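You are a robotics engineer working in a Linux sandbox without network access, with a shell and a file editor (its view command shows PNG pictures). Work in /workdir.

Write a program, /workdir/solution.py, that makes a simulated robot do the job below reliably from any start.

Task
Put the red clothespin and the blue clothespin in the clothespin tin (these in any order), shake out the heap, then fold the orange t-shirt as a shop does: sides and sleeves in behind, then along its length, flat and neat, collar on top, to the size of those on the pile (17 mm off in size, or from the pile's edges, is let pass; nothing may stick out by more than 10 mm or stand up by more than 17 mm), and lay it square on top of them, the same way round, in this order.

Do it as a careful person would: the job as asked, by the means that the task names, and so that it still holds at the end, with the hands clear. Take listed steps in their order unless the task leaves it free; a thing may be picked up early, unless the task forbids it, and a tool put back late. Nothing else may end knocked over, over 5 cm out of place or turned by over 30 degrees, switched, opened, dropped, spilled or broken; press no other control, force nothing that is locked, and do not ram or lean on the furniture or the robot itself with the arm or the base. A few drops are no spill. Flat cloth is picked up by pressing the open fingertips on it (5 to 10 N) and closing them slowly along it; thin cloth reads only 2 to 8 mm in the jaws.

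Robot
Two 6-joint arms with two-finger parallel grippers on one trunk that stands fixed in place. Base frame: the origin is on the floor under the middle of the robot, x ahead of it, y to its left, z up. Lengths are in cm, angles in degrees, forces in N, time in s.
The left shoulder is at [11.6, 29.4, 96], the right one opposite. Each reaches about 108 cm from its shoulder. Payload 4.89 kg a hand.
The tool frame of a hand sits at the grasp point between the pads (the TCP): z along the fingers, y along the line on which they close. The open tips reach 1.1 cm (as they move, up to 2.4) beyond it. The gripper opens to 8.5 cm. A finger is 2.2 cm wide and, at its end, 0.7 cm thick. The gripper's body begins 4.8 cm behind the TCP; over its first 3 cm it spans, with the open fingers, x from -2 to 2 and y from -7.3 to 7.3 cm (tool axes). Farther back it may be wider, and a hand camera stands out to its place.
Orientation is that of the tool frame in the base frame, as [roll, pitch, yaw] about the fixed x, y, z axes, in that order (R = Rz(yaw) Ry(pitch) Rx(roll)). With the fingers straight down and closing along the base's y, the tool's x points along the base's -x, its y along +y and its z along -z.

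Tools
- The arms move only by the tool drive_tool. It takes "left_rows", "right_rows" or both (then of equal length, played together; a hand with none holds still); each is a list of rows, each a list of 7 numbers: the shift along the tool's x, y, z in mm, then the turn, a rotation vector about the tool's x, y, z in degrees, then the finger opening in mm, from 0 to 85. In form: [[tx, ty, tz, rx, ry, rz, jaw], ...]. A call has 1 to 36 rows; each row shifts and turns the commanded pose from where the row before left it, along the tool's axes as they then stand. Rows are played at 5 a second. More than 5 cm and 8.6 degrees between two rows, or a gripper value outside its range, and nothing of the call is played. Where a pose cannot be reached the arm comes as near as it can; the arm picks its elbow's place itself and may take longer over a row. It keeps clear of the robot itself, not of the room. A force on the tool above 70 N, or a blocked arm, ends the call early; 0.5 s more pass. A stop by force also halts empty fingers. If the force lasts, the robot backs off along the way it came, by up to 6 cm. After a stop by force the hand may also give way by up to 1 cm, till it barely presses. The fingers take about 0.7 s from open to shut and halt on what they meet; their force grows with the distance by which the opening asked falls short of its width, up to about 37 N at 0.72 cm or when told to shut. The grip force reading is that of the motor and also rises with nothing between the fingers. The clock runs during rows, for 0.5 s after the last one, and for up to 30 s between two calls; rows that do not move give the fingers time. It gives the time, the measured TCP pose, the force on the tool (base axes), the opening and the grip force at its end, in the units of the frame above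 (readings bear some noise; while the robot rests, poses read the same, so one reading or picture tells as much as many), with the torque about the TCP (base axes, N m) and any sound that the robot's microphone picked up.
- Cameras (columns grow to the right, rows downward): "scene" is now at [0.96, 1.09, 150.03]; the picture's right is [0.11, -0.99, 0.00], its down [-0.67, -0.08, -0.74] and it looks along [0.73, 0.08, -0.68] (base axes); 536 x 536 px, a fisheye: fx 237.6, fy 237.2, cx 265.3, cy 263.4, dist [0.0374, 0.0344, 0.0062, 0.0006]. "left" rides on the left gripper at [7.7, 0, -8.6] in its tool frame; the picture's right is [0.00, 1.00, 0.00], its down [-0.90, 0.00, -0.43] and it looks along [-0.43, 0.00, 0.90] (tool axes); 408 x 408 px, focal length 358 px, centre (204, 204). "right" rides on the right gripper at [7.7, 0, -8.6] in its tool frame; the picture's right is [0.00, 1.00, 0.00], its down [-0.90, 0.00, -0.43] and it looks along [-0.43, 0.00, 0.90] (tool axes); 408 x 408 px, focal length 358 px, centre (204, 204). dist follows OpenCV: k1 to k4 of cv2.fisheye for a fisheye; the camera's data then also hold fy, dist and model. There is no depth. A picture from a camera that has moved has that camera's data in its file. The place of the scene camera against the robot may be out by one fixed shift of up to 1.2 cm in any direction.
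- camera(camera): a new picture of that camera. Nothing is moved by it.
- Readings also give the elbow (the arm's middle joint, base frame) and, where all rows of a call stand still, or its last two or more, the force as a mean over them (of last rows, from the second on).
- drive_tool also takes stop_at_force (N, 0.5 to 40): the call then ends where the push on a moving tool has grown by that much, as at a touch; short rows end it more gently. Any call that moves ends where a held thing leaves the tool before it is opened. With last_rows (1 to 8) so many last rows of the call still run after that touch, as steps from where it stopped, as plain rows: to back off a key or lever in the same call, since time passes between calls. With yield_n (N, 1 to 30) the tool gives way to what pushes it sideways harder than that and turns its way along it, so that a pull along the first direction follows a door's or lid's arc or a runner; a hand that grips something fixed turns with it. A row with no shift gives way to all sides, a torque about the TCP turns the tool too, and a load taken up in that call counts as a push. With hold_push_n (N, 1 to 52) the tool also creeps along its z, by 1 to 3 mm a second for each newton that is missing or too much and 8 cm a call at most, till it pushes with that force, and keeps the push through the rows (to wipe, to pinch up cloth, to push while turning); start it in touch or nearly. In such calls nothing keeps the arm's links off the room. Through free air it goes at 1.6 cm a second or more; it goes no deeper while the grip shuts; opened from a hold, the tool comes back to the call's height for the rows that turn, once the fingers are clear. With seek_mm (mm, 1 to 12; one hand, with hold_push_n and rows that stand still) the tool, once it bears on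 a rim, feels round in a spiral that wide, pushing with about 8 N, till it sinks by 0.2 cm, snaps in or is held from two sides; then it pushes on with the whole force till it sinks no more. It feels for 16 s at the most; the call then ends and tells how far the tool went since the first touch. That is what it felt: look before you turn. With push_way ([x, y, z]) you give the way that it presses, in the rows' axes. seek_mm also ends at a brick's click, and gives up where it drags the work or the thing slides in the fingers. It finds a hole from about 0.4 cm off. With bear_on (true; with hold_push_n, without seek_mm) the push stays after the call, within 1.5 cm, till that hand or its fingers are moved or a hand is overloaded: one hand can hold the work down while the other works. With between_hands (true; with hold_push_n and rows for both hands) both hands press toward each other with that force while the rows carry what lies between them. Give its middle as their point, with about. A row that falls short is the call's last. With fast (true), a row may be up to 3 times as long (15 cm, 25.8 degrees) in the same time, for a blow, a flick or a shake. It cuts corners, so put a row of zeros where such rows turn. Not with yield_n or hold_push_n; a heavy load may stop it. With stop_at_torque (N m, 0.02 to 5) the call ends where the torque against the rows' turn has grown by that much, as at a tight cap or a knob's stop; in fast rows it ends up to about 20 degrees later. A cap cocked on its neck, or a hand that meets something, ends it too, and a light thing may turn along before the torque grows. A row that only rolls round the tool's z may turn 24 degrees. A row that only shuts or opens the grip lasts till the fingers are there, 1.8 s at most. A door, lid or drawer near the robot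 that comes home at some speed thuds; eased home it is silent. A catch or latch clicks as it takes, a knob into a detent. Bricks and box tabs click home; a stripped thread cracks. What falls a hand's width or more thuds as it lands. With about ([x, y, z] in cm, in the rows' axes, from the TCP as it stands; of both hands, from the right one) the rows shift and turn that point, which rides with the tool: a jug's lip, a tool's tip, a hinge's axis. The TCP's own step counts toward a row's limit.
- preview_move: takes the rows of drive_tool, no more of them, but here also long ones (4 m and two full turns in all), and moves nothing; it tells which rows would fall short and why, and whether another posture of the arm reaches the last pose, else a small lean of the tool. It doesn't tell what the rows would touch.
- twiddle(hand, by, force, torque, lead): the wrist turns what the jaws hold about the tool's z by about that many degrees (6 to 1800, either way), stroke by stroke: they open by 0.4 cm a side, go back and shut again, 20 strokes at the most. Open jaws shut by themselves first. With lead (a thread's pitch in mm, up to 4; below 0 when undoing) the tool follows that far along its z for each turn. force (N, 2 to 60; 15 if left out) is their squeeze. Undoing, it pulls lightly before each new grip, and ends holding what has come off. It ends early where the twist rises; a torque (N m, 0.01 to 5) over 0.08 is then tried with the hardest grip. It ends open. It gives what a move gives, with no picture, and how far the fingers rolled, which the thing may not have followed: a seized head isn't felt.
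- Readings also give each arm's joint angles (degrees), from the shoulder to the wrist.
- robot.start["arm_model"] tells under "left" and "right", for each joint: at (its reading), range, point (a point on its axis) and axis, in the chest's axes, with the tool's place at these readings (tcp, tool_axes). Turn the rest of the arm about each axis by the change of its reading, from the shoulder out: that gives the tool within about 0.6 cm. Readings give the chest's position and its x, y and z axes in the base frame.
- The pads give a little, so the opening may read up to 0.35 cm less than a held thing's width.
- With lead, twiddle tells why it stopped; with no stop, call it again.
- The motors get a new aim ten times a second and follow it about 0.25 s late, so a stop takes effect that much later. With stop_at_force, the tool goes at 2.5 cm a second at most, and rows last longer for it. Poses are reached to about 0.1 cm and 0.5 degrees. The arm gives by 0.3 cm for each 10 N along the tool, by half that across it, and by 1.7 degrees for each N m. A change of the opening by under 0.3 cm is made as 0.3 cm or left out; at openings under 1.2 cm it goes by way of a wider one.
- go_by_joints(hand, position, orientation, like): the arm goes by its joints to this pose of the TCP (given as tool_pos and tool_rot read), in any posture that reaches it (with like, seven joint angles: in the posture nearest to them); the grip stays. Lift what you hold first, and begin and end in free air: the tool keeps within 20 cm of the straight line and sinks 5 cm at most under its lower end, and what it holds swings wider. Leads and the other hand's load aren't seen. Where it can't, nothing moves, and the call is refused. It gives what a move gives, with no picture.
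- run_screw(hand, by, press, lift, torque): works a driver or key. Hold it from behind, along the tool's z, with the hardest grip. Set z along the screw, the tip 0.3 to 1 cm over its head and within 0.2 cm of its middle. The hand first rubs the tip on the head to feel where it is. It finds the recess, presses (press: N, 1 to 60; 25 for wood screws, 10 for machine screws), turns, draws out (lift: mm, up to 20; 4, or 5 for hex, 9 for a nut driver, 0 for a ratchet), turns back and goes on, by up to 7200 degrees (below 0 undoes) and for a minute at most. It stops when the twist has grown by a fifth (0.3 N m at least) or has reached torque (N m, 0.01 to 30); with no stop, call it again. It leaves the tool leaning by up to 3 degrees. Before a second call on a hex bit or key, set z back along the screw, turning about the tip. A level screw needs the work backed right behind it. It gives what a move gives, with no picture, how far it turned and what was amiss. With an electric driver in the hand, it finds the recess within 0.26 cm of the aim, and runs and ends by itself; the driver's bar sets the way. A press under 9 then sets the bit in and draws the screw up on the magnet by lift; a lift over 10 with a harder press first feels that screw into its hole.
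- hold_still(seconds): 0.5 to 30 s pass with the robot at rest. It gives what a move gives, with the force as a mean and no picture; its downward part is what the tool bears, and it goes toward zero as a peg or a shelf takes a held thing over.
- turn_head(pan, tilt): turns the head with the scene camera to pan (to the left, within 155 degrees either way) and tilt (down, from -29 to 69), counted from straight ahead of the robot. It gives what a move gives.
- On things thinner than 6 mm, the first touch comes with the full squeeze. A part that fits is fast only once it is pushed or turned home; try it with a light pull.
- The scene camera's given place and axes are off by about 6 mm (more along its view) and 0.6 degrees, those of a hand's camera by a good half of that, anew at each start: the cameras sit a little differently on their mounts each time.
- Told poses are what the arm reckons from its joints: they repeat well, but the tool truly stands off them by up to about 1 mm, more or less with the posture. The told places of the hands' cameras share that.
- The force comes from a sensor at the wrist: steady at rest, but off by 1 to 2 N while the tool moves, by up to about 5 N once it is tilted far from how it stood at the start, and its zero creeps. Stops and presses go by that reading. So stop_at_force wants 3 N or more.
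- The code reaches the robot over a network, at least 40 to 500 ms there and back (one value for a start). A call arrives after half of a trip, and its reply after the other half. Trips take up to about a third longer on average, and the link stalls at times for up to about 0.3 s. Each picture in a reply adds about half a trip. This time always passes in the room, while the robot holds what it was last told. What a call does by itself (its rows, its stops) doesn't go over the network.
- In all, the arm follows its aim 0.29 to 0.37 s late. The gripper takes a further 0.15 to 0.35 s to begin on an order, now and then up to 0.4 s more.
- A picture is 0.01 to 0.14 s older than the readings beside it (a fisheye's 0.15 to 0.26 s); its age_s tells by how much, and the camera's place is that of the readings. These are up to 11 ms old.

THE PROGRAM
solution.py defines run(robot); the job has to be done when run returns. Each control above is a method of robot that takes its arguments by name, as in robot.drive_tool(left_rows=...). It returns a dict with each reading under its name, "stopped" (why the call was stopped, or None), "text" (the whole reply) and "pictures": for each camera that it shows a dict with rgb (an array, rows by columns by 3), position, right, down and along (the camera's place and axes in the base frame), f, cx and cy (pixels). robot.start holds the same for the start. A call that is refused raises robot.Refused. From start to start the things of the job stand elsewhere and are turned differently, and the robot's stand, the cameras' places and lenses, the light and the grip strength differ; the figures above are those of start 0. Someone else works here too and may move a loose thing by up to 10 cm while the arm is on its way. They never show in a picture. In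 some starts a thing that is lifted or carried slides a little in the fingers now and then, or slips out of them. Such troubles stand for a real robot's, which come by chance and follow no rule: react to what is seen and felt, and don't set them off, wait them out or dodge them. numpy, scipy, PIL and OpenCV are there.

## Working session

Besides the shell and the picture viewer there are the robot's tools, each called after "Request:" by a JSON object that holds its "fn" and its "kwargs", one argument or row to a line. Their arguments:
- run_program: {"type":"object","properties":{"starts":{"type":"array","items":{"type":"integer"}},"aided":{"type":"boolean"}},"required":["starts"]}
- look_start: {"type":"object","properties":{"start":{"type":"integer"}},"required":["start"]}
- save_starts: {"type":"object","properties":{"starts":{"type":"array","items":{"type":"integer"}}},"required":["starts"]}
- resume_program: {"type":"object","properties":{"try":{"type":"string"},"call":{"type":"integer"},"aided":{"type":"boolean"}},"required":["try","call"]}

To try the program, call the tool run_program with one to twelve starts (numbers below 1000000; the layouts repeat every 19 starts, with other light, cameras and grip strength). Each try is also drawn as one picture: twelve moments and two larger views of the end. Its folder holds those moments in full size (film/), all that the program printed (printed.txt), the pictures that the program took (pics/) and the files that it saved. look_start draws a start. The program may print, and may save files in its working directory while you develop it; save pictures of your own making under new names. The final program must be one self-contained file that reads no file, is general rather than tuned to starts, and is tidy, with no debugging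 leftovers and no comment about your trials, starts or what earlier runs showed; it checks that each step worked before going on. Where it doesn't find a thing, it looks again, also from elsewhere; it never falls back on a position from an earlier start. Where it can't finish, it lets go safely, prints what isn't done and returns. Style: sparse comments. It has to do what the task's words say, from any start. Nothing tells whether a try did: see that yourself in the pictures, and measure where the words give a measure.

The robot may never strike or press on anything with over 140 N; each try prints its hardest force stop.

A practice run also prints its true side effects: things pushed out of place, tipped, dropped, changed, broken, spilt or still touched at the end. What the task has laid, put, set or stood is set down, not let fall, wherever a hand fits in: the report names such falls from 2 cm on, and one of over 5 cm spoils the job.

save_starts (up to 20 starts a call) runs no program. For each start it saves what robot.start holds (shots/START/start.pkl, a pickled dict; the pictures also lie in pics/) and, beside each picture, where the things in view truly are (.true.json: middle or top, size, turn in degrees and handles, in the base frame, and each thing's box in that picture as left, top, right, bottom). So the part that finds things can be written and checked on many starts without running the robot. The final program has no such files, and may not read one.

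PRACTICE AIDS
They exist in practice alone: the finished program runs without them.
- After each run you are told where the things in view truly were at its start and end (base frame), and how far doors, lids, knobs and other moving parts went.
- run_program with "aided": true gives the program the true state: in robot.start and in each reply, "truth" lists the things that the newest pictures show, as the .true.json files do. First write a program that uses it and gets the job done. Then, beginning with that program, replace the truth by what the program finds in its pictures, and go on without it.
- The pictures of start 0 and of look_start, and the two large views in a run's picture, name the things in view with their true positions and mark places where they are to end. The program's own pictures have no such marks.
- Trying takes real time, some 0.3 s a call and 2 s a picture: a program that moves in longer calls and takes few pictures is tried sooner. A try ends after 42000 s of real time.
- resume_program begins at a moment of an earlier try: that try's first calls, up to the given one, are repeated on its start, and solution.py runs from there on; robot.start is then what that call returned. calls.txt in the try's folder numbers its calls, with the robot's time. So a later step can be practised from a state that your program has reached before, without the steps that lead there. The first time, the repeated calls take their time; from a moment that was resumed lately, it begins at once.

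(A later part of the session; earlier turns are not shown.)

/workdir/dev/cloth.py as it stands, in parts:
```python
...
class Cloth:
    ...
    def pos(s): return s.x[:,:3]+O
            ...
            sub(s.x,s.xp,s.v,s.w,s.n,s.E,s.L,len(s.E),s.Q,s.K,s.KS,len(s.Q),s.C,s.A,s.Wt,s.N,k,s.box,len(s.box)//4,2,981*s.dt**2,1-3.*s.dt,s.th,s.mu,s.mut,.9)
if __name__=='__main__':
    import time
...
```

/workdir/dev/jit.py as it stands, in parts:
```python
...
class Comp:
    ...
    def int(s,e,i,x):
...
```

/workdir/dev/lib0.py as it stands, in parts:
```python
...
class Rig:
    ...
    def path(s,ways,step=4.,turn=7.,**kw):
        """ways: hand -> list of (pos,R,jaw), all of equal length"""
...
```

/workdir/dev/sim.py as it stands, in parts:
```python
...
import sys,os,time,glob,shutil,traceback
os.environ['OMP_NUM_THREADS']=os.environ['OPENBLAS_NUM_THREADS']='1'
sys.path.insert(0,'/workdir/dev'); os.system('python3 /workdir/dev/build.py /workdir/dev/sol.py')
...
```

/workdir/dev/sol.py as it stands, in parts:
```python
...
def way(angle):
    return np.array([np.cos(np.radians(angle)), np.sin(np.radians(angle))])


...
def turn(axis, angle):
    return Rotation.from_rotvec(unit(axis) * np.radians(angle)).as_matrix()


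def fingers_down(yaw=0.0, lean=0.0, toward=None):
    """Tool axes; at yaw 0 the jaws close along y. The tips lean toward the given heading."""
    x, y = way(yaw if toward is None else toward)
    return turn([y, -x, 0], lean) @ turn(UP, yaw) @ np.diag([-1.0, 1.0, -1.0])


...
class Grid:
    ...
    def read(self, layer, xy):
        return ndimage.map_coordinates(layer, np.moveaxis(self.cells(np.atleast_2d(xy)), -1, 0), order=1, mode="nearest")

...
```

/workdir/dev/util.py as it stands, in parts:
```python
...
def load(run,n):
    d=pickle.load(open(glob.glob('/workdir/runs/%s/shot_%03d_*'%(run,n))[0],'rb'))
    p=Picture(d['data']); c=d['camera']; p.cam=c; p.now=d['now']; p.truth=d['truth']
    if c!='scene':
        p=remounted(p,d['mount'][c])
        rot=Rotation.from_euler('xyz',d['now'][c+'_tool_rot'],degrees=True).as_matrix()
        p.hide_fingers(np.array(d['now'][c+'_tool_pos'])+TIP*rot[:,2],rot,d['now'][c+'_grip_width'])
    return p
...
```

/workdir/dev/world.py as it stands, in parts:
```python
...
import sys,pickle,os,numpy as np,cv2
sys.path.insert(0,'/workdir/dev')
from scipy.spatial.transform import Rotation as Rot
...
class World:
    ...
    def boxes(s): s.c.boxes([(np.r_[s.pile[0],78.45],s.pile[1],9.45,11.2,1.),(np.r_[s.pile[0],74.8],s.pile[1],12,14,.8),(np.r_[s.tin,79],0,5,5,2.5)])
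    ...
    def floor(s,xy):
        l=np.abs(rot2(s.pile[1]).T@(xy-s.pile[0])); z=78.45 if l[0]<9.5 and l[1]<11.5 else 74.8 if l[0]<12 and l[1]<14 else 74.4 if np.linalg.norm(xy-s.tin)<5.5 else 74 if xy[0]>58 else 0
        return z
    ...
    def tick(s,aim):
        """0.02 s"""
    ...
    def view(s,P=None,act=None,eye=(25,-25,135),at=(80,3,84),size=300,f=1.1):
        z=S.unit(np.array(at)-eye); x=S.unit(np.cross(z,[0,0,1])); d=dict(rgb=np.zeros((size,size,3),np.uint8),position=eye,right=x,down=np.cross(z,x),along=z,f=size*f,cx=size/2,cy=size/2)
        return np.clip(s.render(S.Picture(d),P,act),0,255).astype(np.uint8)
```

View /tmp/o.png

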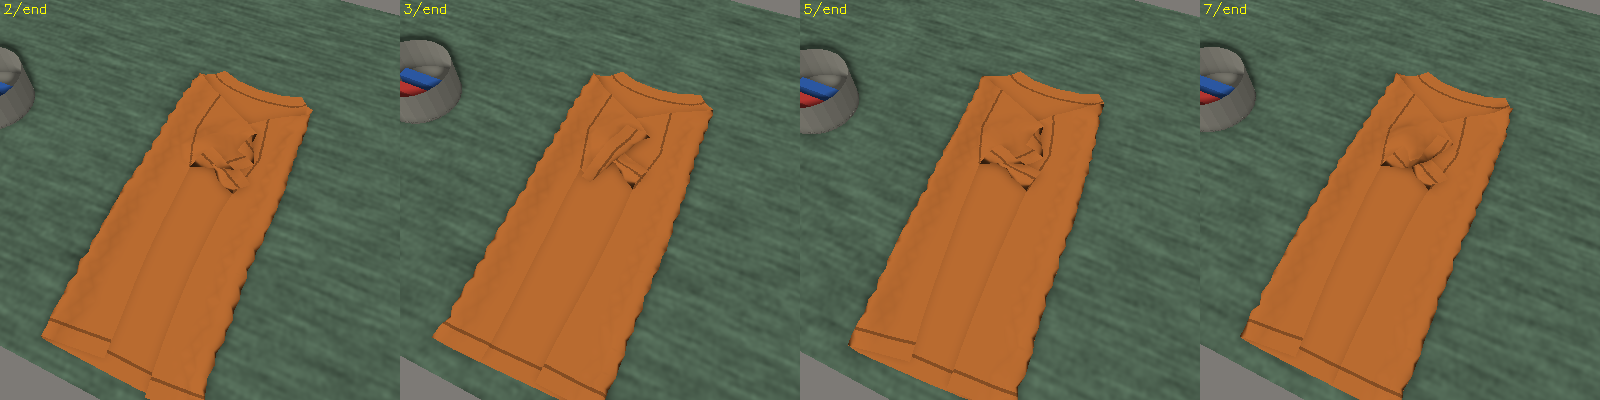

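```bash
cd /workdir/dev; cat > free.py <<'E'
# free-hand trials of the last steps in the stand-in: free.py "call;call;..." seeds bend
import sys,os
os.environ['OMP_NUM_THREADS']=os.environ['OPENBLAS_NUM_THREADS']='1'
sys.path.insert(0,'/workdir/dev')
from world import *
from multiprocessing import Pool
X0=65.
def pose(u,v,z,pitch=0,across=True,splay=0):
    """tips pitch toward +x; across: jaws close along y"""
    R=S.turn([0,-1,0],pitch)@S.turn([1,0,0],-np.sign(v)*splay)@S.fingers_down(0 if across else 90)
    return np.array([X0+u,v,74+z]),R
class F:
    def __init__(s,seed,bend):
        P=np.load('/tmp/strip%d.npy'%seed)+[X0,0,0]; s.w=w=World(seed,state=P,bend=bend,pins_done=True); w.tin=np.array([90,50.]); w.pile=(np.array([90.,-45]),-90); w.boxes(); w.awake=30; s.ims=[]; s.L=P[:,0].max()-X0
        s.par=None; s.jaw=22
        for _ in range(30): w.tick(w.cmd)
    def cmd(s,p,jump=False):
        w=s.w
        for h,sg in(('left',1),('right',-1)):
            t,R=pose(p[0],sg*p[1],p[2],p[3],s.across,p[4]); w.cmd[h]=[t-2.4*R[:,2],R,s.jaw]
            if jump: w.act[h]=[w.cmd[h][0].copy(),R.copy(),s.jaw]; w.free[h]=w.cmd[h][0].copy(); w.mid[h]=w.cmd[h][0].copy()
        w.tick(w.cmd)
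    def go(s,*ps,speed=15):
        for p in ps:
            p=np.r_[p,s.par[len(p):]]; n=int(max(np.linalg.norm((p-s.par)[:3])/speed,abs(p[3]-s.par[3])/43*min(1,15/speed))/.02)+1
            for k in range(1,n+1): s.cmd(s.par+(p-s.par)*k/n)
            s.par=p
    def wait(s,n=20):
        for _ in range(n): s.cmd(s.par)
    def pinch(s,u,v,pitch=0,across=True,jaw=22,splay=0,base=0,follow=(0,0)):
        s.across=across; s.jaw=jaw; R=pose(0,1,0,pitch,across,splay)[1]
        s.par=np.array([u,v,base+1.1*abs(R[2,0])+abs(R[2,1])*(jaw/20+.7),pitch,splay]); s.cmd(s.par,True); s.wait(3); s.jaw=0
        s.go(s.par+[*follow,-abs(R[2,1])*jaw/20,0,0],speed=5); s.wait(25)
    def release(s,run=3,out=0,jaw=18):
        s.wait(); s.jaw=jaw; s.wait(); s.go(s.par+[run,out,.3,0,0]); s.wait(30); s.par=s.par+[0,15,30,0,0]; s.cmd(s.par,True)
    def snap(s,side=False):
        c=s.w.c.pos.mean(0); s.ims.append(s.w.view(eye=c+([-14,-34,16] if side else [-8,-3,42]),at=c,size=260,f=1.15))
    def size(s):
        P=s.w.c.pos-[X0,0,74]; u0=P[:,0].min(); W=[round(float(np.ptp(P[(P[:,0]>u0+a)&(P[:,0]<u0+a+6),1])),1) for a in(0,6,12,17)]
        g=np.floor(P[:,:2]/1.5).astype(int); top={}
        for k,z in zip(map(tuple,g),P[:,2]): top[k]=max(top.get(k,0),z)
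        t=np.array(list(top.values()))
        return 'u %.1f L %.1f W %.1f %s top %.1f+%.1f'%(u0,np.ptp(P[:,0]),np.ptp(P[:,1]),W,np.median(t),t.max()-np.median(t))
def flip(f,u0,u1,v,p0,p1,h,across=True,z0=0,z1=2.2,speed=15,jaw=22,splay=0):
    d=np.sign(u1-u0); f.pinch(u0,v,d*p0,across,jaw,splay,z0)
    A=[S.way(a) for a in(15,35,60,90,120,145,165,180)]
    for i,(c,sn) in enumerate(A):
        sh=(1-c)/2; f.go((u0+sh*(u1-u0),v,1+sh*(z1-1)+h*sn,d*(p0+sh*(-p1-p0))),speed=speed)
        if i==3: f.snap(True)
    f.release(3*d); f.snap()
def H(f,p0=20,p1=35,h=9,**k): flip(f,f.L-3.8,3.6,7.4,p0,p1,h,**k)
def L(f,p0=20,p1=35,h=9,**k): flip(f,1.3,f.L-4.2,7.4,p0,p1,h,**k)
def hang(f,u,v,p0,p1,d,across,jaw=36,splay=0,follow=(0,0),length=20,sag=0):
    """lift, hang, lay moving in direction d"""
    f.pinch(u,v,p0,across,jaw,splay,0,follow); c=f.w.c.pos.mean(0)[0]-X0; v=f.par[1]
    f.go((f.par[0],v,4),(c,v,length-3,(p0+p1)/2),(c+np.sign(c-u)*5,v,length+7)); f.wait(70); f.snap(True); u=f.par[0]
    f.go(*[(u+d*(1-a)*length,v,2+b*(length-2),(p0+p1)/2+(1-b)*(p1-p0)/2) for a,b in((1,1),(.7,.8),(.3,.45),(.05,.15),(0,0))],speed=12)
    f.release(3*d*(not across),3*across,26); f.snap()
def span(f): u=f.w.c.pos[:,0]-X0; return u.min(),u.max()
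def N(f,**k): L(f); f.ims.pop(0); a=f.size(); hang(f,span(f)[0]+1,5,22,-60,1,False,follow=(1,0),**k); return a
def Cs(f,splay=30,**k): H(f); f.ims.pop(0); a=f.size(); hang(f,span(f)[0]+4.5,8.2,30,30,-1,True,splay=splay,follow=(0,-1),length=18,**k); return a
def Ce(f,p=40,**k): H(f); f.ims.pop(0); a=f.size(); hang(f,span(f)[0]+1.8,6,p,p,-1,False,jaw=48,follow=(1.5,0),length=18,**k); return a
def C(f,p=40,**k): L(f); f.ims.pop(0); a=f.size(); hang(f,span(f)[1]-2,6,-p,60,-1,False,jaw=52,follow=(-1.5,0),length=18,**k); return a
exec(open('/tmp/free_more.py').read()) if os.path.exists('/tmp/free_more.py') else 0
def one(a):
    call,seed,bend=a; sys.stdout=open(os.devnull,'w'); f=F(seed,bend); r=eval(call); print(call,seed,bend,(r or '')+' => '+f.size(),file=sys.stderr)
    return np.hstack((f.ims+[f.ims[0]*0]*3)[:3])
if __name__=='__main__':
    calls=sys.argv[1].split(';'); cases=eval(sys.argv[2])
    with Pool(2) as p: R=p.map(one,[(c,*k) for c in calls for k in cases],1)
    n=len(cases); cv2.imwrite('/tmp/o.png',np.vstack([np.hstack(R[i:i+n]) for i in range(0,len(R),n)])[...,::-1])
E
time python3 free.py "H(f);L(f);N(f);Cs(f);Ce(f);C(f)" "[(2,1.15),(3,1.5)]"
```

```text
H(f) 3 1.5  => u 0.1 L 19.7 W 21.6 [18.9, 20.3, 21.5, 21.6] top 1.2+1.9
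H(f) 2 1.15  => u 0.4 L 19.9 W 20.2 [18.1, 19.2, 20.0, 20.2] top 1.3+1.7
L(f) 2 1.15  => u 21.9 L 21.9 W 19.0 [19.0, 18.5, 18.3, 17.9] top 1.2+1.8
L(f) 3 1.5  => u 22.3 L 22.1 W 20.5 [20.5, 19.2, 18.6, 18.7] top 1.2+1.7
N(f) 3 1.5 u 22.3 L 22.1 W 20.5 [20.5, 19.2, 18.6, 18.7] top 1.2+1.7 => u 37.9 L 21.5 W 29.2 [29.2, 26.8, 24.2, 20.3] top 1.1+1.5
N(f) 2 1.15 u 21.9 L 21.9 W 19.0 [19.0, 18.5, 18.3, 17.9] top 1.2+1.8 => u 35.5 L 23.9 W 20.6 [20.6, 20.1, 19.5, 19.3] top 1.3+1.2
Cs(f) 2 1.15 u 0.4 L 19.9 W 20.2 [18.1, 19.2, 20.0, 20.2] top 1.3+1.7 => u -7.5 L 22.7 W 26.9 [19.9, 22.9, 25.6, 26.9] top 0.9+2.6
Cs(f) 3 1.5 u 0.1 L 19.7 W 21.6 [18.9, 20.3, 21.5, 21.6] top 1.2+1.9 => u -9.3 L 19.1 W 24.5 [19.7, 23.4, 24.5, 23.4] top 1.4+1.7
Ce(f) 2 1.15 u 0.4 L 19.9 W 20.2 [18.1, 19.2, 20.0, 20.2] top 1.3+1.7 => u 0.4 L 19.9 W 20.2 [18.1, 19.2, 20.0, 20.2] top 1.3+1.7
C(f) 2 1.15 u 21.9 L 21.9 W 19.0 [19.0, 18.5, 18.3, 17.9] top 1.2+1.8 => u 21.9 L 21.9 W 19.0 [19.0, 18.5, 18.3, 17.9] top 1.2+1.8
Ce(f) 3 1.5 u 0.1 L 19.7 W 21.6 [18.9, 20.3, 21.5, 21.6] top 1.2+1.9 => u -3.2 L 22.6 W 25.3 [17.5, 21.0, 25.2, 25.3] top 1.4+1.3
C(f) 3 1.5 u 22.3 L 22.1 W 20.5 [20.5, 19.2, 18.6, 18.7] top 1.2+1.7 => u 22.3 L 22.1 W 20.5 [20.5, 19.2, 18.6, 18.7] top 1.2+1.7

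real	0m35.346s
user	1m6.038s
sys	0m0.443s
```

View /tmp/o.png

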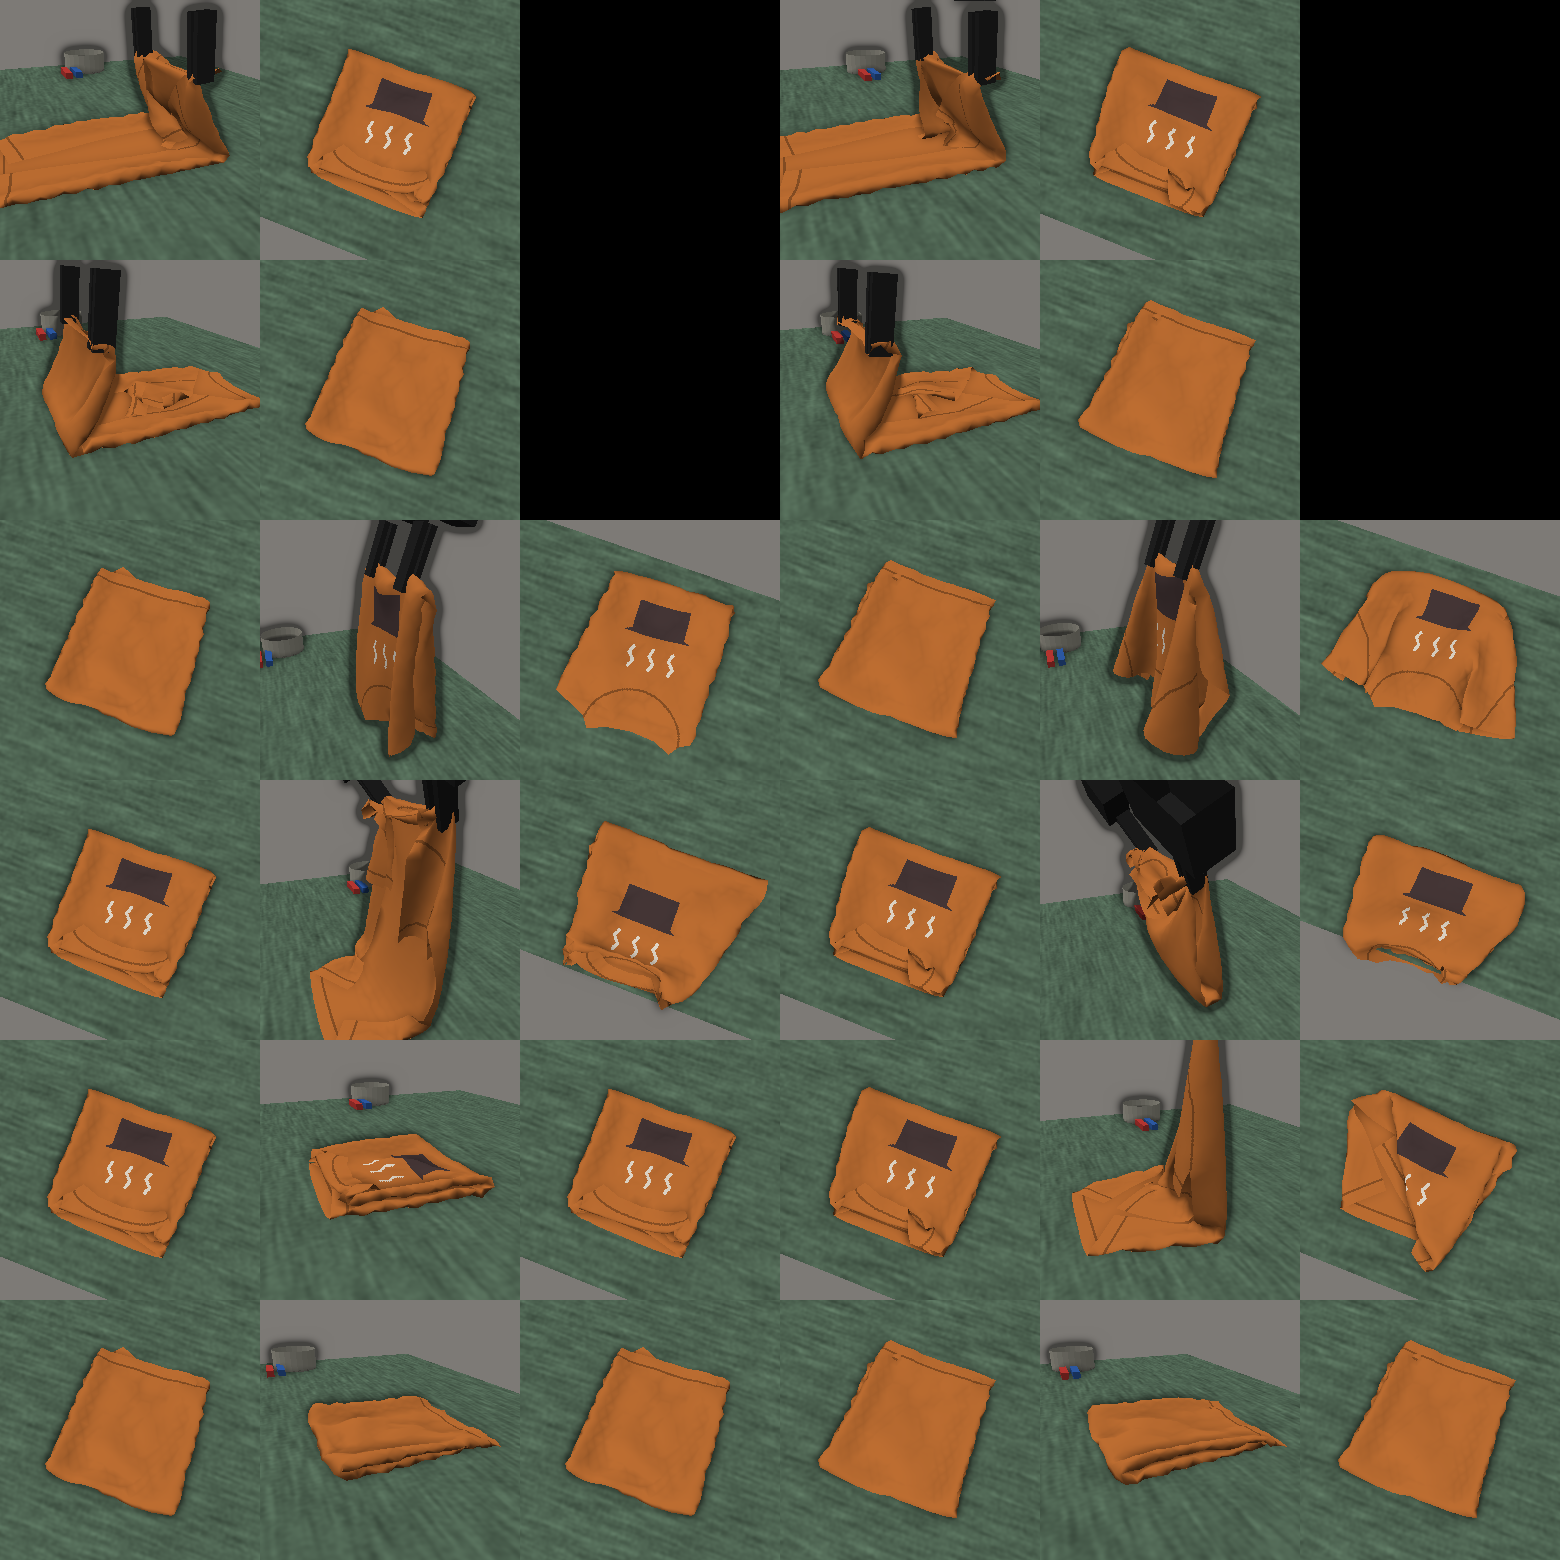

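```bash
cd /workdir/dev; ls -la . src; wc -l src/*.py *.py; nproc
```

```text
.:
total 240
drwxr-xr-x 3 agent agent  4096 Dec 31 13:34 .
drwxr-xr-x 7 agent agent  4096 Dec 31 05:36 ..
-rw-r--r-- 1 agent agent   590 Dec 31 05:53 build.py
-rw-r--r-- 1 agent agent  8957 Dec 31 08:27 cloth.py
-rw-r--r-- 1 agent agent   864 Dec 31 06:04 devmain.py
-rw-r--r-- 1 agent agent   918 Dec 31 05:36 e1.py
-rw-r--r-- 1 agent agent  2869 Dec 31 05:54 e2.py
-rw-r--r-- 1 agent agent  5088 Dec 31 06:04 e3.py
-rw-r--r-- 1 agent agent   988 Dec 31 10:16 e4.py
-rw-r--r-- 1 agent agent  1025 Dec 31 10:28 e5.py
-rw-r--r-- 1 agent agent  4767 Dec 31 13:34 free.py
-rw-r--r-- 1 agent agent  1296 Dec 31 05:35 geo.py
-rw-r--r-- 1 agent agent  8896 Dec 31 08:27 jit.py
-rw-r--r-- 1 agent agent  1357 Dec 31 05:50 kin.py
-rw-r--r-- 1 agent agent  3533 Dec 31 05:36 lib0.py
-rw-r--r-- 1 agent agent  2111 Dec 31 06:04 mock.py
-rw-r--r-- 1 agent agent  2125 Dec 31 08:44 mounts.pkl
-rw-r--r-- 1 agent agent 16219 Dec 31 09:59 old_fold.py
-rw-r--r-- 1 agent agent  1403 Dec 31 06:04 old_handle.py
-rw-r--r-- 1 agent agent   610 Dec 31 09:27 piles.pkl
-rw-r--r-- 1 agent agent   584 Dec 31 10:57 rows.py
-rw-r--r-- 1 agent agent   571 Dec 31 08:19 sheet.py
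-rw-r--r-- 1 agent agent   635 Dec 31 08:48 sheet2.py
-rw-r--r-- 1 agent agent  1634 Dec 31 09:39 sim.py
-rw-r--r-- 1 agent agent 73538 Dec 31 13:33 sol.py
drwxr-xr-x 2 agent agent  4096 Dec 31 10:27 src
-rw-r--r-- 1 agent agent   589 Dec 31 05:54 t2.py
-rw-r--r-- 1 agent agent   764 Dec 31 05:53 t_pins.py
-rw-r--r-- 1 agent agent  1826 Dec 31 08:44 util.py
-rw-r--r-- 1 agent agent 17610 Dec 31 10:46 world.py

src:
total 92
drwxr-xr-x 2 agent agent  4096 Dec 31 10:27 .
drwxr-xr-x 3 agent agent  4096 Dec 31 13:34 ..
-rw-r--r-- 1 agent agent 19443 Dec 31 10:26 00_core.py
-rw-r--r-- 1 agent agent  2695 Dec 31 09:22 05_calib.py
-rw-r--r-- 1 agent agent  6327 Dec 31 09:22 10_pins.py
-rw-r--r-- 1 agent agent  7855 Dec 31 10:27 20_sight.py
-rw-r--r-- 1 agent agent  8864 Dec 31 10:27 30_hands.py
-rw-r--r-- 1 agent agent 12253 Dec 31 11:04 40_unfold.py
-rw-r--r-- 1 agent agent  6226 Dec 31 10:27 50_fold.py
-rw-r--r-- 1 agent agent  8467 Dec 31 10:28 60_stack.py
   402 src/00_core.py
    52 src/05_calib.py
   137 src/10_pins.py
   160 src/20_sight.py
   170 src/30_hands.py
   235 src/40_unfold.py
   111 src/50_fold.py
   153 src/60_stack.py
    11 build.py
   224 cloth.py
    12 devmain.py
    19 e1.py
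    52 e2.py
   104 e3.py
    20 e4.py
    22 e5.py
    71 free.py
    24 geo.py
   146 jit.py
    27 kin.py
    71 lib0.py
    33 mock.py
   273 old_fold.py
    38 old_handle.py
     9 rows.py
    12 sheet.py
     9 sheet2.py
    18 sim.py
  1422 sol.py
    13 t2.py
    18 t_pins.py
    30 util.py
   245 world.py
  4343 total
2
```

```bash
cd /workdir/dev; cat src/00_core.py
```

```text
import contextlib
import copy
import itertools

import cv2
import numpy as np
from scipy import ndimage, optimize, spatial, stats
from scipy.spatial.transform import Rotation
import time, pickle  #dbg
T0 = time.time()  #dbg
V = {}  #dbg

HANDS = ("left", "right")
OTHER = {"left": "right", "right": "left"}
SIDE = {"left": 1.0, "right": -1.0}
TABLE_Z = 74.0
TABLE = (58.0, 126.0, -59.0, 59.0)
TIP = 2.4
GIVE = 0.03
UP = np.array([0.0, 0.0, 1.0])


class Trouble(Exception):
    """A step could not be carried out."""


def unit(v):
    v = np.asarray(v, float)
    return v / (np.linalg.norm(v, axis=-1, keepdims=True) + 1e-12)


def heading(v):
    return float(np.degrees(np.arctan2(v[1], v[0])))


def way(angle):
    return np.array([np.cos(np.radians(angle)), np.sin(np.radians(angle))])


def wrap(angle, period=360.0):
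    return (angle + period / 2) % period - period / 2


def above(xy, height=0.0):
    return np.array([xy[0], xy[1], TABLE_Z + height])


def turn(axis, angle):
    return Rotation.from_rotvec(unit(axis) * np.radians(angle)).as_matrix()


def fingers_down(yaw=0.0, lean=0.0, toward=None):
    """Tool axes; at yaw 0 the jaws close along y. The tips lean toward the given heading."""
    x, y = way(yaw if toward is None else toward)
    return turn([y, -x, 0], lean) @ turn(UP, yaw) @ np.diag([-1.0, 1.0, -1.0])


def attitude(rot):
    """Lean (a level rotation vector) and yaw of tool axes, in degrees."""
    lean = unit(np.cross(-UP, rot[:, 2])) * np.arccos(np.clip(-rot[2, 2], -1, 1))
    upright = Rotation.from_rotvec(-lean).as_matrix() @ rot
    return np.array([*np.degrees(lean[:2]), wrap(heading(-upright[:, 0]) + 10) - 10])


def blend(first, second, share):
    """Tool axes in between; the yaw never passes through half a turn, where the wrist ends."""
    x, y, yaw = (1 - share) * attitude(first) + share * attitude(second)
    return Rotation.from_rotvec([x, y, 0], degrees=True).as_matrix() @ fingers_down(yaw)


def angle_between(first, second):
    return np.degrees(np.arccos(np.clip((np.trace(first.T @ second) - 1) / 2, -1, 1)))


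class Arm:
    """Kinematics of one arm, from the robot's own model."""

    def __init__(self, model, chest):
        self.used = [i for i, axis in enumerate(model["axis"]) if np.any(axis)]
        self.zero = np.radians(np.array(model["at"])[self.used])
        self.limits = np.radians(np.array(model["range"])[self.used])
        self.points = np.array(model["point"])[self.used] + chest
        self.axes = unit(np.array(model["axis"])[self.used])
        self.tcp = np.array(model["tcp"]) + chest
        self.tool = Rotation.from_matrix(np.array(model["tool_axes"]).T).as_matrix()
        self.foot, self.yaw = self.points[0, :2], attitude(self.tool)[2]

    def forward(self, q):
        rot, shift, points, axes = np.eye(3), np.zeros(3), [], []
        steps = Rotation.from_rotvec(self.axes * (q - self.zero)[:, None]).as_matrix()
        for point, axis, step in zip(self.points, self.axes, steps):
            points.append(rot @ point + shift)
            axes.append(rot @ axis)
            shift = shift + rot @ (point - step @ point)
            rot = rot @ step
        return rot @ self.tcp + shift, rot @ self.tool, np.array(points), np.array(axes)

    def solve(self, tcp, rot):
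        q = self.zero + np.r_[np.zeros(5), 0.7 * self.axes[5, 2] * np.radians(attitude(rot)[2] - self.yaw)]
        for _ in range(40):
            here, axes_now, points, axes = self.forward(q)
            miss = np.r_[tcp - here, 30 * Rotation.from_matrix(rot @ axes_now.T).as_rotvec()]
            if np.abs(miss).max() < 0.05:
                return q
            jac = np.vstack([np.cross(axes, here - points).T, 30 * axes.T])
            step = np.linalg.solve(jac.T @ jac + np.eye(6), jac.T @ miss)
            q = np.clip(q + step * min(1.0, 0.35 / np.abs(step).max()), *self.limits.T)
        return None

    def balls(self, tip, rot):
        """Spheres (x, y, z, radius) that cover the arm at this pose; None if it is out of reach or meets the table."""
        q = self.solve(tip - TIP * rot[:, 2], rot)
        if q is None or q[2] < np.radians(14):
            return None
        tcp, _, (_, shoulder, elbow, wrist, bend, flange), axes = self.forward(q)
        along = rot[:, 2]
        upper = elbow + axes[1] * ((shoulder - elbow) @ axes[1])
        links = ((shoulder, upper, 6), (upper, elbow, 6.5), (elbow, wrist, 4.8), (wrist, bend, 5),
                 (bend + 0.3 * (bend - flange), flange, 5), (flange - 3 * along, tcp - 9 * along, 5),
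                 (tcp - 9 * along, tcp + rot @ [7.7, 0, -9.5], 3.2), (tcp + rot @ [0, -4, -6], tcp + rot @ [0, 4, -6], 2.5),
                 (tcp - 5 * along, tcp, 2.5))
        shares = np.linspace(0, 1, 9)[:, None]
        balls = np.vstack([np.c_[start + shares * (end - start), np.full(9, radius)] for start, end, radius in links])
        x, _, z, radius = balls[:-18].T
        return None if np.any((z - radius < TABLE_Z + 1) & (x + radius > TABLE[0])) else balls

    def reaches(self, tip, rot):
        return self.balls(tip, rot) is not None


def gap(first, second):
    """Clearance between two sets of spheres."""
    if first is None or second is None:
        return -np.inf
    return (np.linalg.norm(first[:, None, :3] - second[:, :3], axis=-1) - first[:, 3:] - second[:, 3]).min()


class Picture:
    """One camera picture with its geometry."""

    def __init__(self, data, tool=None, opening=None):
        self.rgb = np.ascontiguousarray(data["rgb"], np.uint8)
        self.place = np.array(data["position"], float)
        self.axes = np.array([data["right"], data["down"], data["along"]], float).T
        self.focal = np.array([data["f"], data.get("fy", data["f"])], float)
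        self.centre = np.array([data["cx"], data["cy"]], float) - 0.5
        self.dist = data["dist"] if data.get("model") == "fisheye" else None
        self.clear = np.ones(self.rgb.shape[:2], np.uint8)
        if tool is not None:
            self.hide_fingers(*tool, opening)

    def hide_fingers(self, tip, rot, opening):
        end, gap = 0.3 - 1.3 * (opening / 8.5) ** 2.8, opening / 2
        pad = ((1.4, gap - 0.4, end), (1.4, gap + 1.2, end), (1.4, gap - 0.4, -6), (1.7, gap + 2.0, end - 3), (1.9, gap + 2.2, -6))
        knuckle = ((2.2, gap + 1.0, end - 4), (2.2, gap + 3.0, end - 4), (2.2, gap + 5.0, -6.2), (2.2, gap + 1.0, -6.2))
        for side in (1, -1):
            for part in (pad, knuckle):
                corners = np.array([(x * half, side * y, z) for x in (1, -1) for half, y, z in part])
                hull = cv2.convexHull(self.project(tip + corners @ rot.T).astype(np.int32))
                cv2.fillConvexPoly(self.clear, hull, 0)

    def project(self, points):
        local = (np.asarray(points, float) - self.place) @ self.axes
        flat, depth = local[..., :2], local[..., 2:]
        if self.dist is None:
            return self.centre + self.focal * flat / np.maximum(depth, 0.5)
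        radius = np.linalg.norm(flat, axis=-1, keepdims=True) + 1e-9
        angle = np.arctan2(radius, depth)
        bent = angle * (1 + sum(k * angle ** (2 * i + 2) for i, k in enumerate(self.dist)))
        return self.centre + self.focal * flat * bent / radius

    def rays(self, pixels):
        flat = (np.asarray(pixels, float) - self.centre) / self.focal
        if self.dist is None:
            return unit(np.concatenate([flat, np.ones_like(flat[..., :1])], -1)) @ self.axes.T
        bent = np.linalg.norm(flat, axis=-1, keepdims=True) + 1e-9
        angle = bent.copy()
        for _ in range(12):
            angle = bent / (1 + sum(k * angle ** (2 * i + 2) for i, k in enumerate(self.dist)))
        return np.concatenate([flat / bent * np.sin(angle), np.cos(angle)], -1) @ self.axes.T

    def on_plane(self, pixels, height=0.0):
        rays = self.rays(pixels)
        return (self.place + rays * (TABLE_Z + height - self.place[2]) / rays[..., 2:])[..., :2]


class Grid:
    """A map of the table seen from above: rows run along -x, columns along -y."""

    def __init__(self, box=TABLE, cell=0.2):
        self.corner, self.cell = np.array([box[1], box[3]], float), cell
        self.shape = (int((box[1] - box[0]) / cell), int((box[3] - box[2]) / cell))
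        self.xy = self.place(np.stack(np.indices(self.shape), -1))

    def place(self, cells):
        return self.corner - np.asarray(cells, float) * self.cell

    def cells(self, xy):
        return (self.corner - np.asarray(xy, float)) / self.cell

    def read(self, layer, xy):
        return ndimage.map_coordinates(layer, np.moveaxis(self.cells(np.atleast_2d(xy)), -1, 0), order=1, mode="nearest")

    def view(self, picture, height=0.0):
        """The picture laid on a level plane, and where it shows that plane."""
        points = np.dstack([self.xy, np.full(self.shape, TABLE_Z + height)])
        u, v = np.moveaxis(picture.project(points).astype(np.float32), -1, 0)
        rgb = cv2.remap(picture.rgb.astype(np.float32), u, v, cv2.INTER_LINEAR, borderMode=cv2.BORDER_REPLICATE)
        return rgb, cv2.remap(picture.clear, u, v, cv2.INTER_NEAREST) > 0


def tints(rgb):
    """Redness and blueness (log ratios to green), and brightness."""
    logs = np.log(np.asarray(rgb, np.float32) + 4)
    return logs[..., 0] - logs[..., 1], logs[..., 2] - logs[..., 1], np.max(rgb, -1)


def blobs(mask, least=1):
    count, labels, stats, _ = cv2.connectedComponentsWithStats(mask.astype(np.uint8))
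    order = sorted(range(1, count), key=lambda i: -stats[i, cv2.CC_STAT_AREA])
    return [labels == i for i in order if stats[i, cv2.CC_STAT_AREA] >= least]


def disc(radius):
    return cv2.getStructuringElement(cv2.MORPH_ELLIPSE, (2 * int(radius) + 1,) * 2)


def morph(mask, operation, radius):
    return cv2.morphologyEx(mask.astype(np.uint8), operation, disc(radius)) > 0


class Rig:
    """Moves the hands by fingertip poses in the base frame, and takes pictures."""

    def __init__(self, robot):
        self.robot, self.now = robot, robot.start
        chest = np.array(self.now["chest position"], float)
        model = self.now.get("arm_model") or DEV_MODEL  #dbg
        self.arms = {h: Arm(model[h], chest) for h in HANDS}  #dbg
        #rel self.arms = {h: Arm(self.now["arm_model"][h], chest) for h in HANDS}
        self.jaw = {h: min(85.0, 10 * self.width(h)) for h in HANDS}
        self.mount = {h: np.zeros(6) for h in HANDS}
        self.shots, self.truth = 0, {}  #dbg
        for h in HANDS:  #dbg
            if self.now[h + "_finger_force"] > 8: self.jaw[h] = 0.0  #dbg

    def pose(self, hand):
        rot = Rotation.from_euler("xyz", self.now[hand + "_tool_rot"], degrees=True).as_matrix()
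        return np.array(self.now[hand + "_tool_pos"], float) + TIP * rot[:, 2], rot

    def tip(self, hand):
        return self.pose(hand)[0]

    def width(self, hand):
        return float(self.now[hand + "_grip_width"])

    def force(self, hand):
        return np.array(self.now[hand + "_contact_force"], float)

    def holds(self, hand):
        return self.jaw[hand] == 0 and self.width(hand) > 0.04

    def give(self, hand):
        """How far the commanded pose lies beyond a hand that presses on the table."""
        push = self.force(hand)[2]
        pressing = push > 2 and self.tip(hand)[2] < TABLE_Z + 8
        return -UP * min(push * GIVE, 0.45) * pressing

    def play(self, tracks, **options):
        """Plays one (tip, axes, jaw) per row and hand; tells why it stopped, if it did."""
        for first in range(0, len(next(iter(tracks.values()))), 36):
            rows = {}
            for hand, track in tracks.items():
                tip, rot = self.pose(hand)
                tip = tip + self.give(hand)
                rows[hand + "_rows"] = []
                for new_tip, new_rot, jaw in track[first:first + 36]:
                    shift = rot.T @ (new_tip - tip - TIP * (new_rot[:, 2] - rot[:, 2]))
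                    twist = Rotation.from_matrix(rot.T @ new_rot).as_rotvec(degrees=True)
                    rows[hand + "_rows"].append([float(v) for v in (*10 * shift, *twist, np.clip(jaw, 0, 85))])
                    tip, rot, self.jaw[hand] = new_tip, new_rot, jaw
            self.now = self.robot.drive_tool(**rows, **options)
            for hand in tracks: self.say("  drive%d %s" % (len(rows[hand + "_rows"]), options or ""), hand)  #dbg
            if self.now["stopped"]: print("  stopped:", self.now["stopped"])  #dbg
            extra = [l for l in self.now["text"].split("\n") if l and not l.startswith(("t:", "left_", "right_", "left joints", "right joints", "chest", "head", "truth", "stopped"))]  #dbg
            if extra: print("  text:", extra)  #dbg
            if self.now["stopped"] or "out of reach" in self.now["text"]:
                return self.now["stopped"] or "out of reach"
        return None

    def tracks(self, routes, step=4.5, swing=8.3, start=None):
        """Rows through the waypoints (tip, axes, jaw) of each hand; None keeps a value."""
        last = {h: (*(start[h] if start else self.pose(h)), self.jaw[h]) for h in routes}
        tracks = {h: [] for h in routes}
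        for k in range(max(len(route) for route in routes.values())):
            goal, count = {}, 1
            for hand, route in routes.items():
                given = [*(route[k] if k < len(route) else ()), None, None, None]
                goal[hand] = [old if new is None else np.array(new, float) for old, new in zip(last[hand], given)]
                change = attitude(goal[hand][1]) - attitude(last[hand][1])
                length = np.linalg.norm(goal[hand][0] - last[hand][0]) + TIP * np.radians(np.linalg.norm(change[:2]))
                count = max(count, int(np.ceil(max(length / step, np.linalg.norm(change) / swing))))
            while True:
                shares = np.linspace(0, 1, count + 1)
                rots = {h: [blend(last[h][1], goal[h][1], u) for u in shares] for h in routes}
                if all(angle_between(a, b) <= swing for h in routes for a, b in zip(rots[h], rots[h][1:])):
                    break
                count += 1
            for hand in routes:
                tip, (new_tip, _, jaw) = last[hand][0], goal[hand]
                tracks[hand] += [(tip + u * (new_tip - tip), rot, float(jaw)) for u, rot in zip(shares[1:], rots[hand][1:])]
            last = goal
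        return tracks

    def clear(self, routes, start=None, margin=3.0):
        """Whether the arms can follow the routes and keep off each other. Arms not in start don't count."""
        poses = dict(start or {h: self.pose(h) for h in HANDS})
        balls = {h: self.arms[h].balls(*pose) for h, pose in poses.items()}
        if len(balls) == 2 and not start:
            margin = min(margin, max(gap(*balls.values()), 0.5) - 0.5)
        tracks = self.tracks(routes, 7, 18, poses)
        for row in reversed(list(zip(*tracks.values()))):
            balls.update({h: self.arms[h].balls(tip, rot) for h, (tip, rot, _) in zip(tracks, row)})
            if any(balls[h] is None for h in tracks):
                return False
            if len(balls) == 2 and all(b is not None for b in balls.values()) and gap(*balls.values()) < margin:
                return False
        return True

    def rest(self, hand):
        return above((56, 44 * SIDE[hand]), 30), fingers_down(attitude(self.pose(hand)[1])[2])

    def lifted(self, hand, tip, rot):
        """A waypoint over a pose at the table, drawn in if the arm is at full stretch."""
        inward = unit(self.arms[hand].foot - tip[:2])
        places = [above(tip[:2] + back * inward, 8) for back in (0, 1, 2, 4, 7)]
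        return next((place for place in places if self.arms[hand].reaches(place + [0.5, 0, 1], rot)), places[-1]), rot

    def travel(self, goals):
        """Brings empty hands to their goals through free air; a hand without one makes way if need be."""
        rise = {h: [self.lifted(h, *self.pose(h))] for h in HANDS if self.tip(h)[2] < TABLE_Z + 6.5}
        rest = {h: self.rest(h) for h in HANDS}
        plans = [{h: [goals[h]] for h in goals}, {h: [goals.get(h, rest[h])] for h in HANDS}]
        plans.append({h: [(tip + np.r_[9 * unit(self.arms[h].foot - tip[:2]), 0], *more), goals[h]] for h, (tip, *more) in goals.items()})
        for first in HANDS:
            plans.append({h: [goals.get(h, rest[h])] if h == first else [(), goals.get(h, ())] for h in HANDS})
            plans.append({h: [rest[h]] * (1 if h == first else 2) + [goals.get(h, ())] for h in HANDS})
        for margin in (7.0, 2.5):
            for plan in plans:
                routes = {h: rise.get(h, [()] * bool(rise)) + plan.get(h, []) for h in HANDS if h in plan or h in rise}
                if self.clear(routes, margin=margin):
                    stopped = self.move(routes)
                    if stopped:
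                        raise Trouble(stopped)
                    return
        raise Trouble("no clear way for the arms")

    def move(self, routes, step=4.5, swing=8.3, **options):
        return self.play(self.tracks(routes, step, swing), **options)

    def go(self, hand, tip=None, rot=None, jaw=None, **options):
        return self.move({hand: [(tip, rot, jaw)]}, **options)

    def set_jaws(self, hands, openings, **options):
        rows = [[0.0] * 6 + [float(jaw)] for jaw in openings]
        self.now = self.robot.drive_tool(**{h + "_rows": rows for h in hands}, **options)
        self.jaw.update({h: float(openings[-1]) for h in hands})
        for hand in hands: self.say("  jaws %s %s" % (list(openings), options or ""), hand)  #dbg
        if self.now["stopped"]: print("  stopped:", self.now["stopped"])  #dbg

    def look(self, camera):
        reply = self.robot.camera(camera=camera)
        data = reply["pictures"][camera]
        self.keep(camera, reply)  #dbg
        if camera == "scene":
            return Picture(data)
        picture = remounted(Picture(data), self.mount[camera])
        picture.hide_fingers(*self.pose(camera), self.width(camera))
        return picture

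    def keep(self, camera, reply):  #dbg
        things = reply.get("truth") or []  #dbg
        things = things.get("things") if isinstance(things, dict) else things  #dbg
        fresh = {t["name"]: t for t in things}  #dbg
        self.truth.update(fresh)  #dbg
        if "mesh" in fresh: self.shots += 1; return  #dbg
        with open("shot_%03d_%s.pkl" % (self.shots, camera), "wb") as f:  #dbg
            pickle.dump({"camera": camera, "data": reply["pictures"][camera], "truth": fresh, "mount": dict(self.mount), "now": {k: v for k, v in self.now.items() if k not in ("pictures", "arm_model")}}, f)  #dbg
        t = fresh.get("orange t-shirt")  #dbg
        print("  shot", self.shots, camera, t and (t["own_corners"], t["neck"], t["lies_open"], t["top_z"]))  #dbg
        self.shots += 1  #dbg

    def say(self, tag, hand):  #dbg
        print("[%.1f|%.0f]" % (self.now["t"], time.time() - T0), tag, hand, self.tip(hand).round(2).tolist(), self.now[hand + "_tool_rot"], "F", self.now[hand + "_contact_force"], "w", self.width(hand), self.now[hand + "_finger_force"], flush=True)  #dbg


def remounted(picture, error):
    """The picture with its camera shifted and turned, in the camera's own axes."""
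    moved = copy.copy(picture)
    moved.place = picture.place + picture.axes @ error[:3]
    moved.axes = picture.axes @ Rotation.from_rotvec(error[3:]).as_matrix()
    return moved
```

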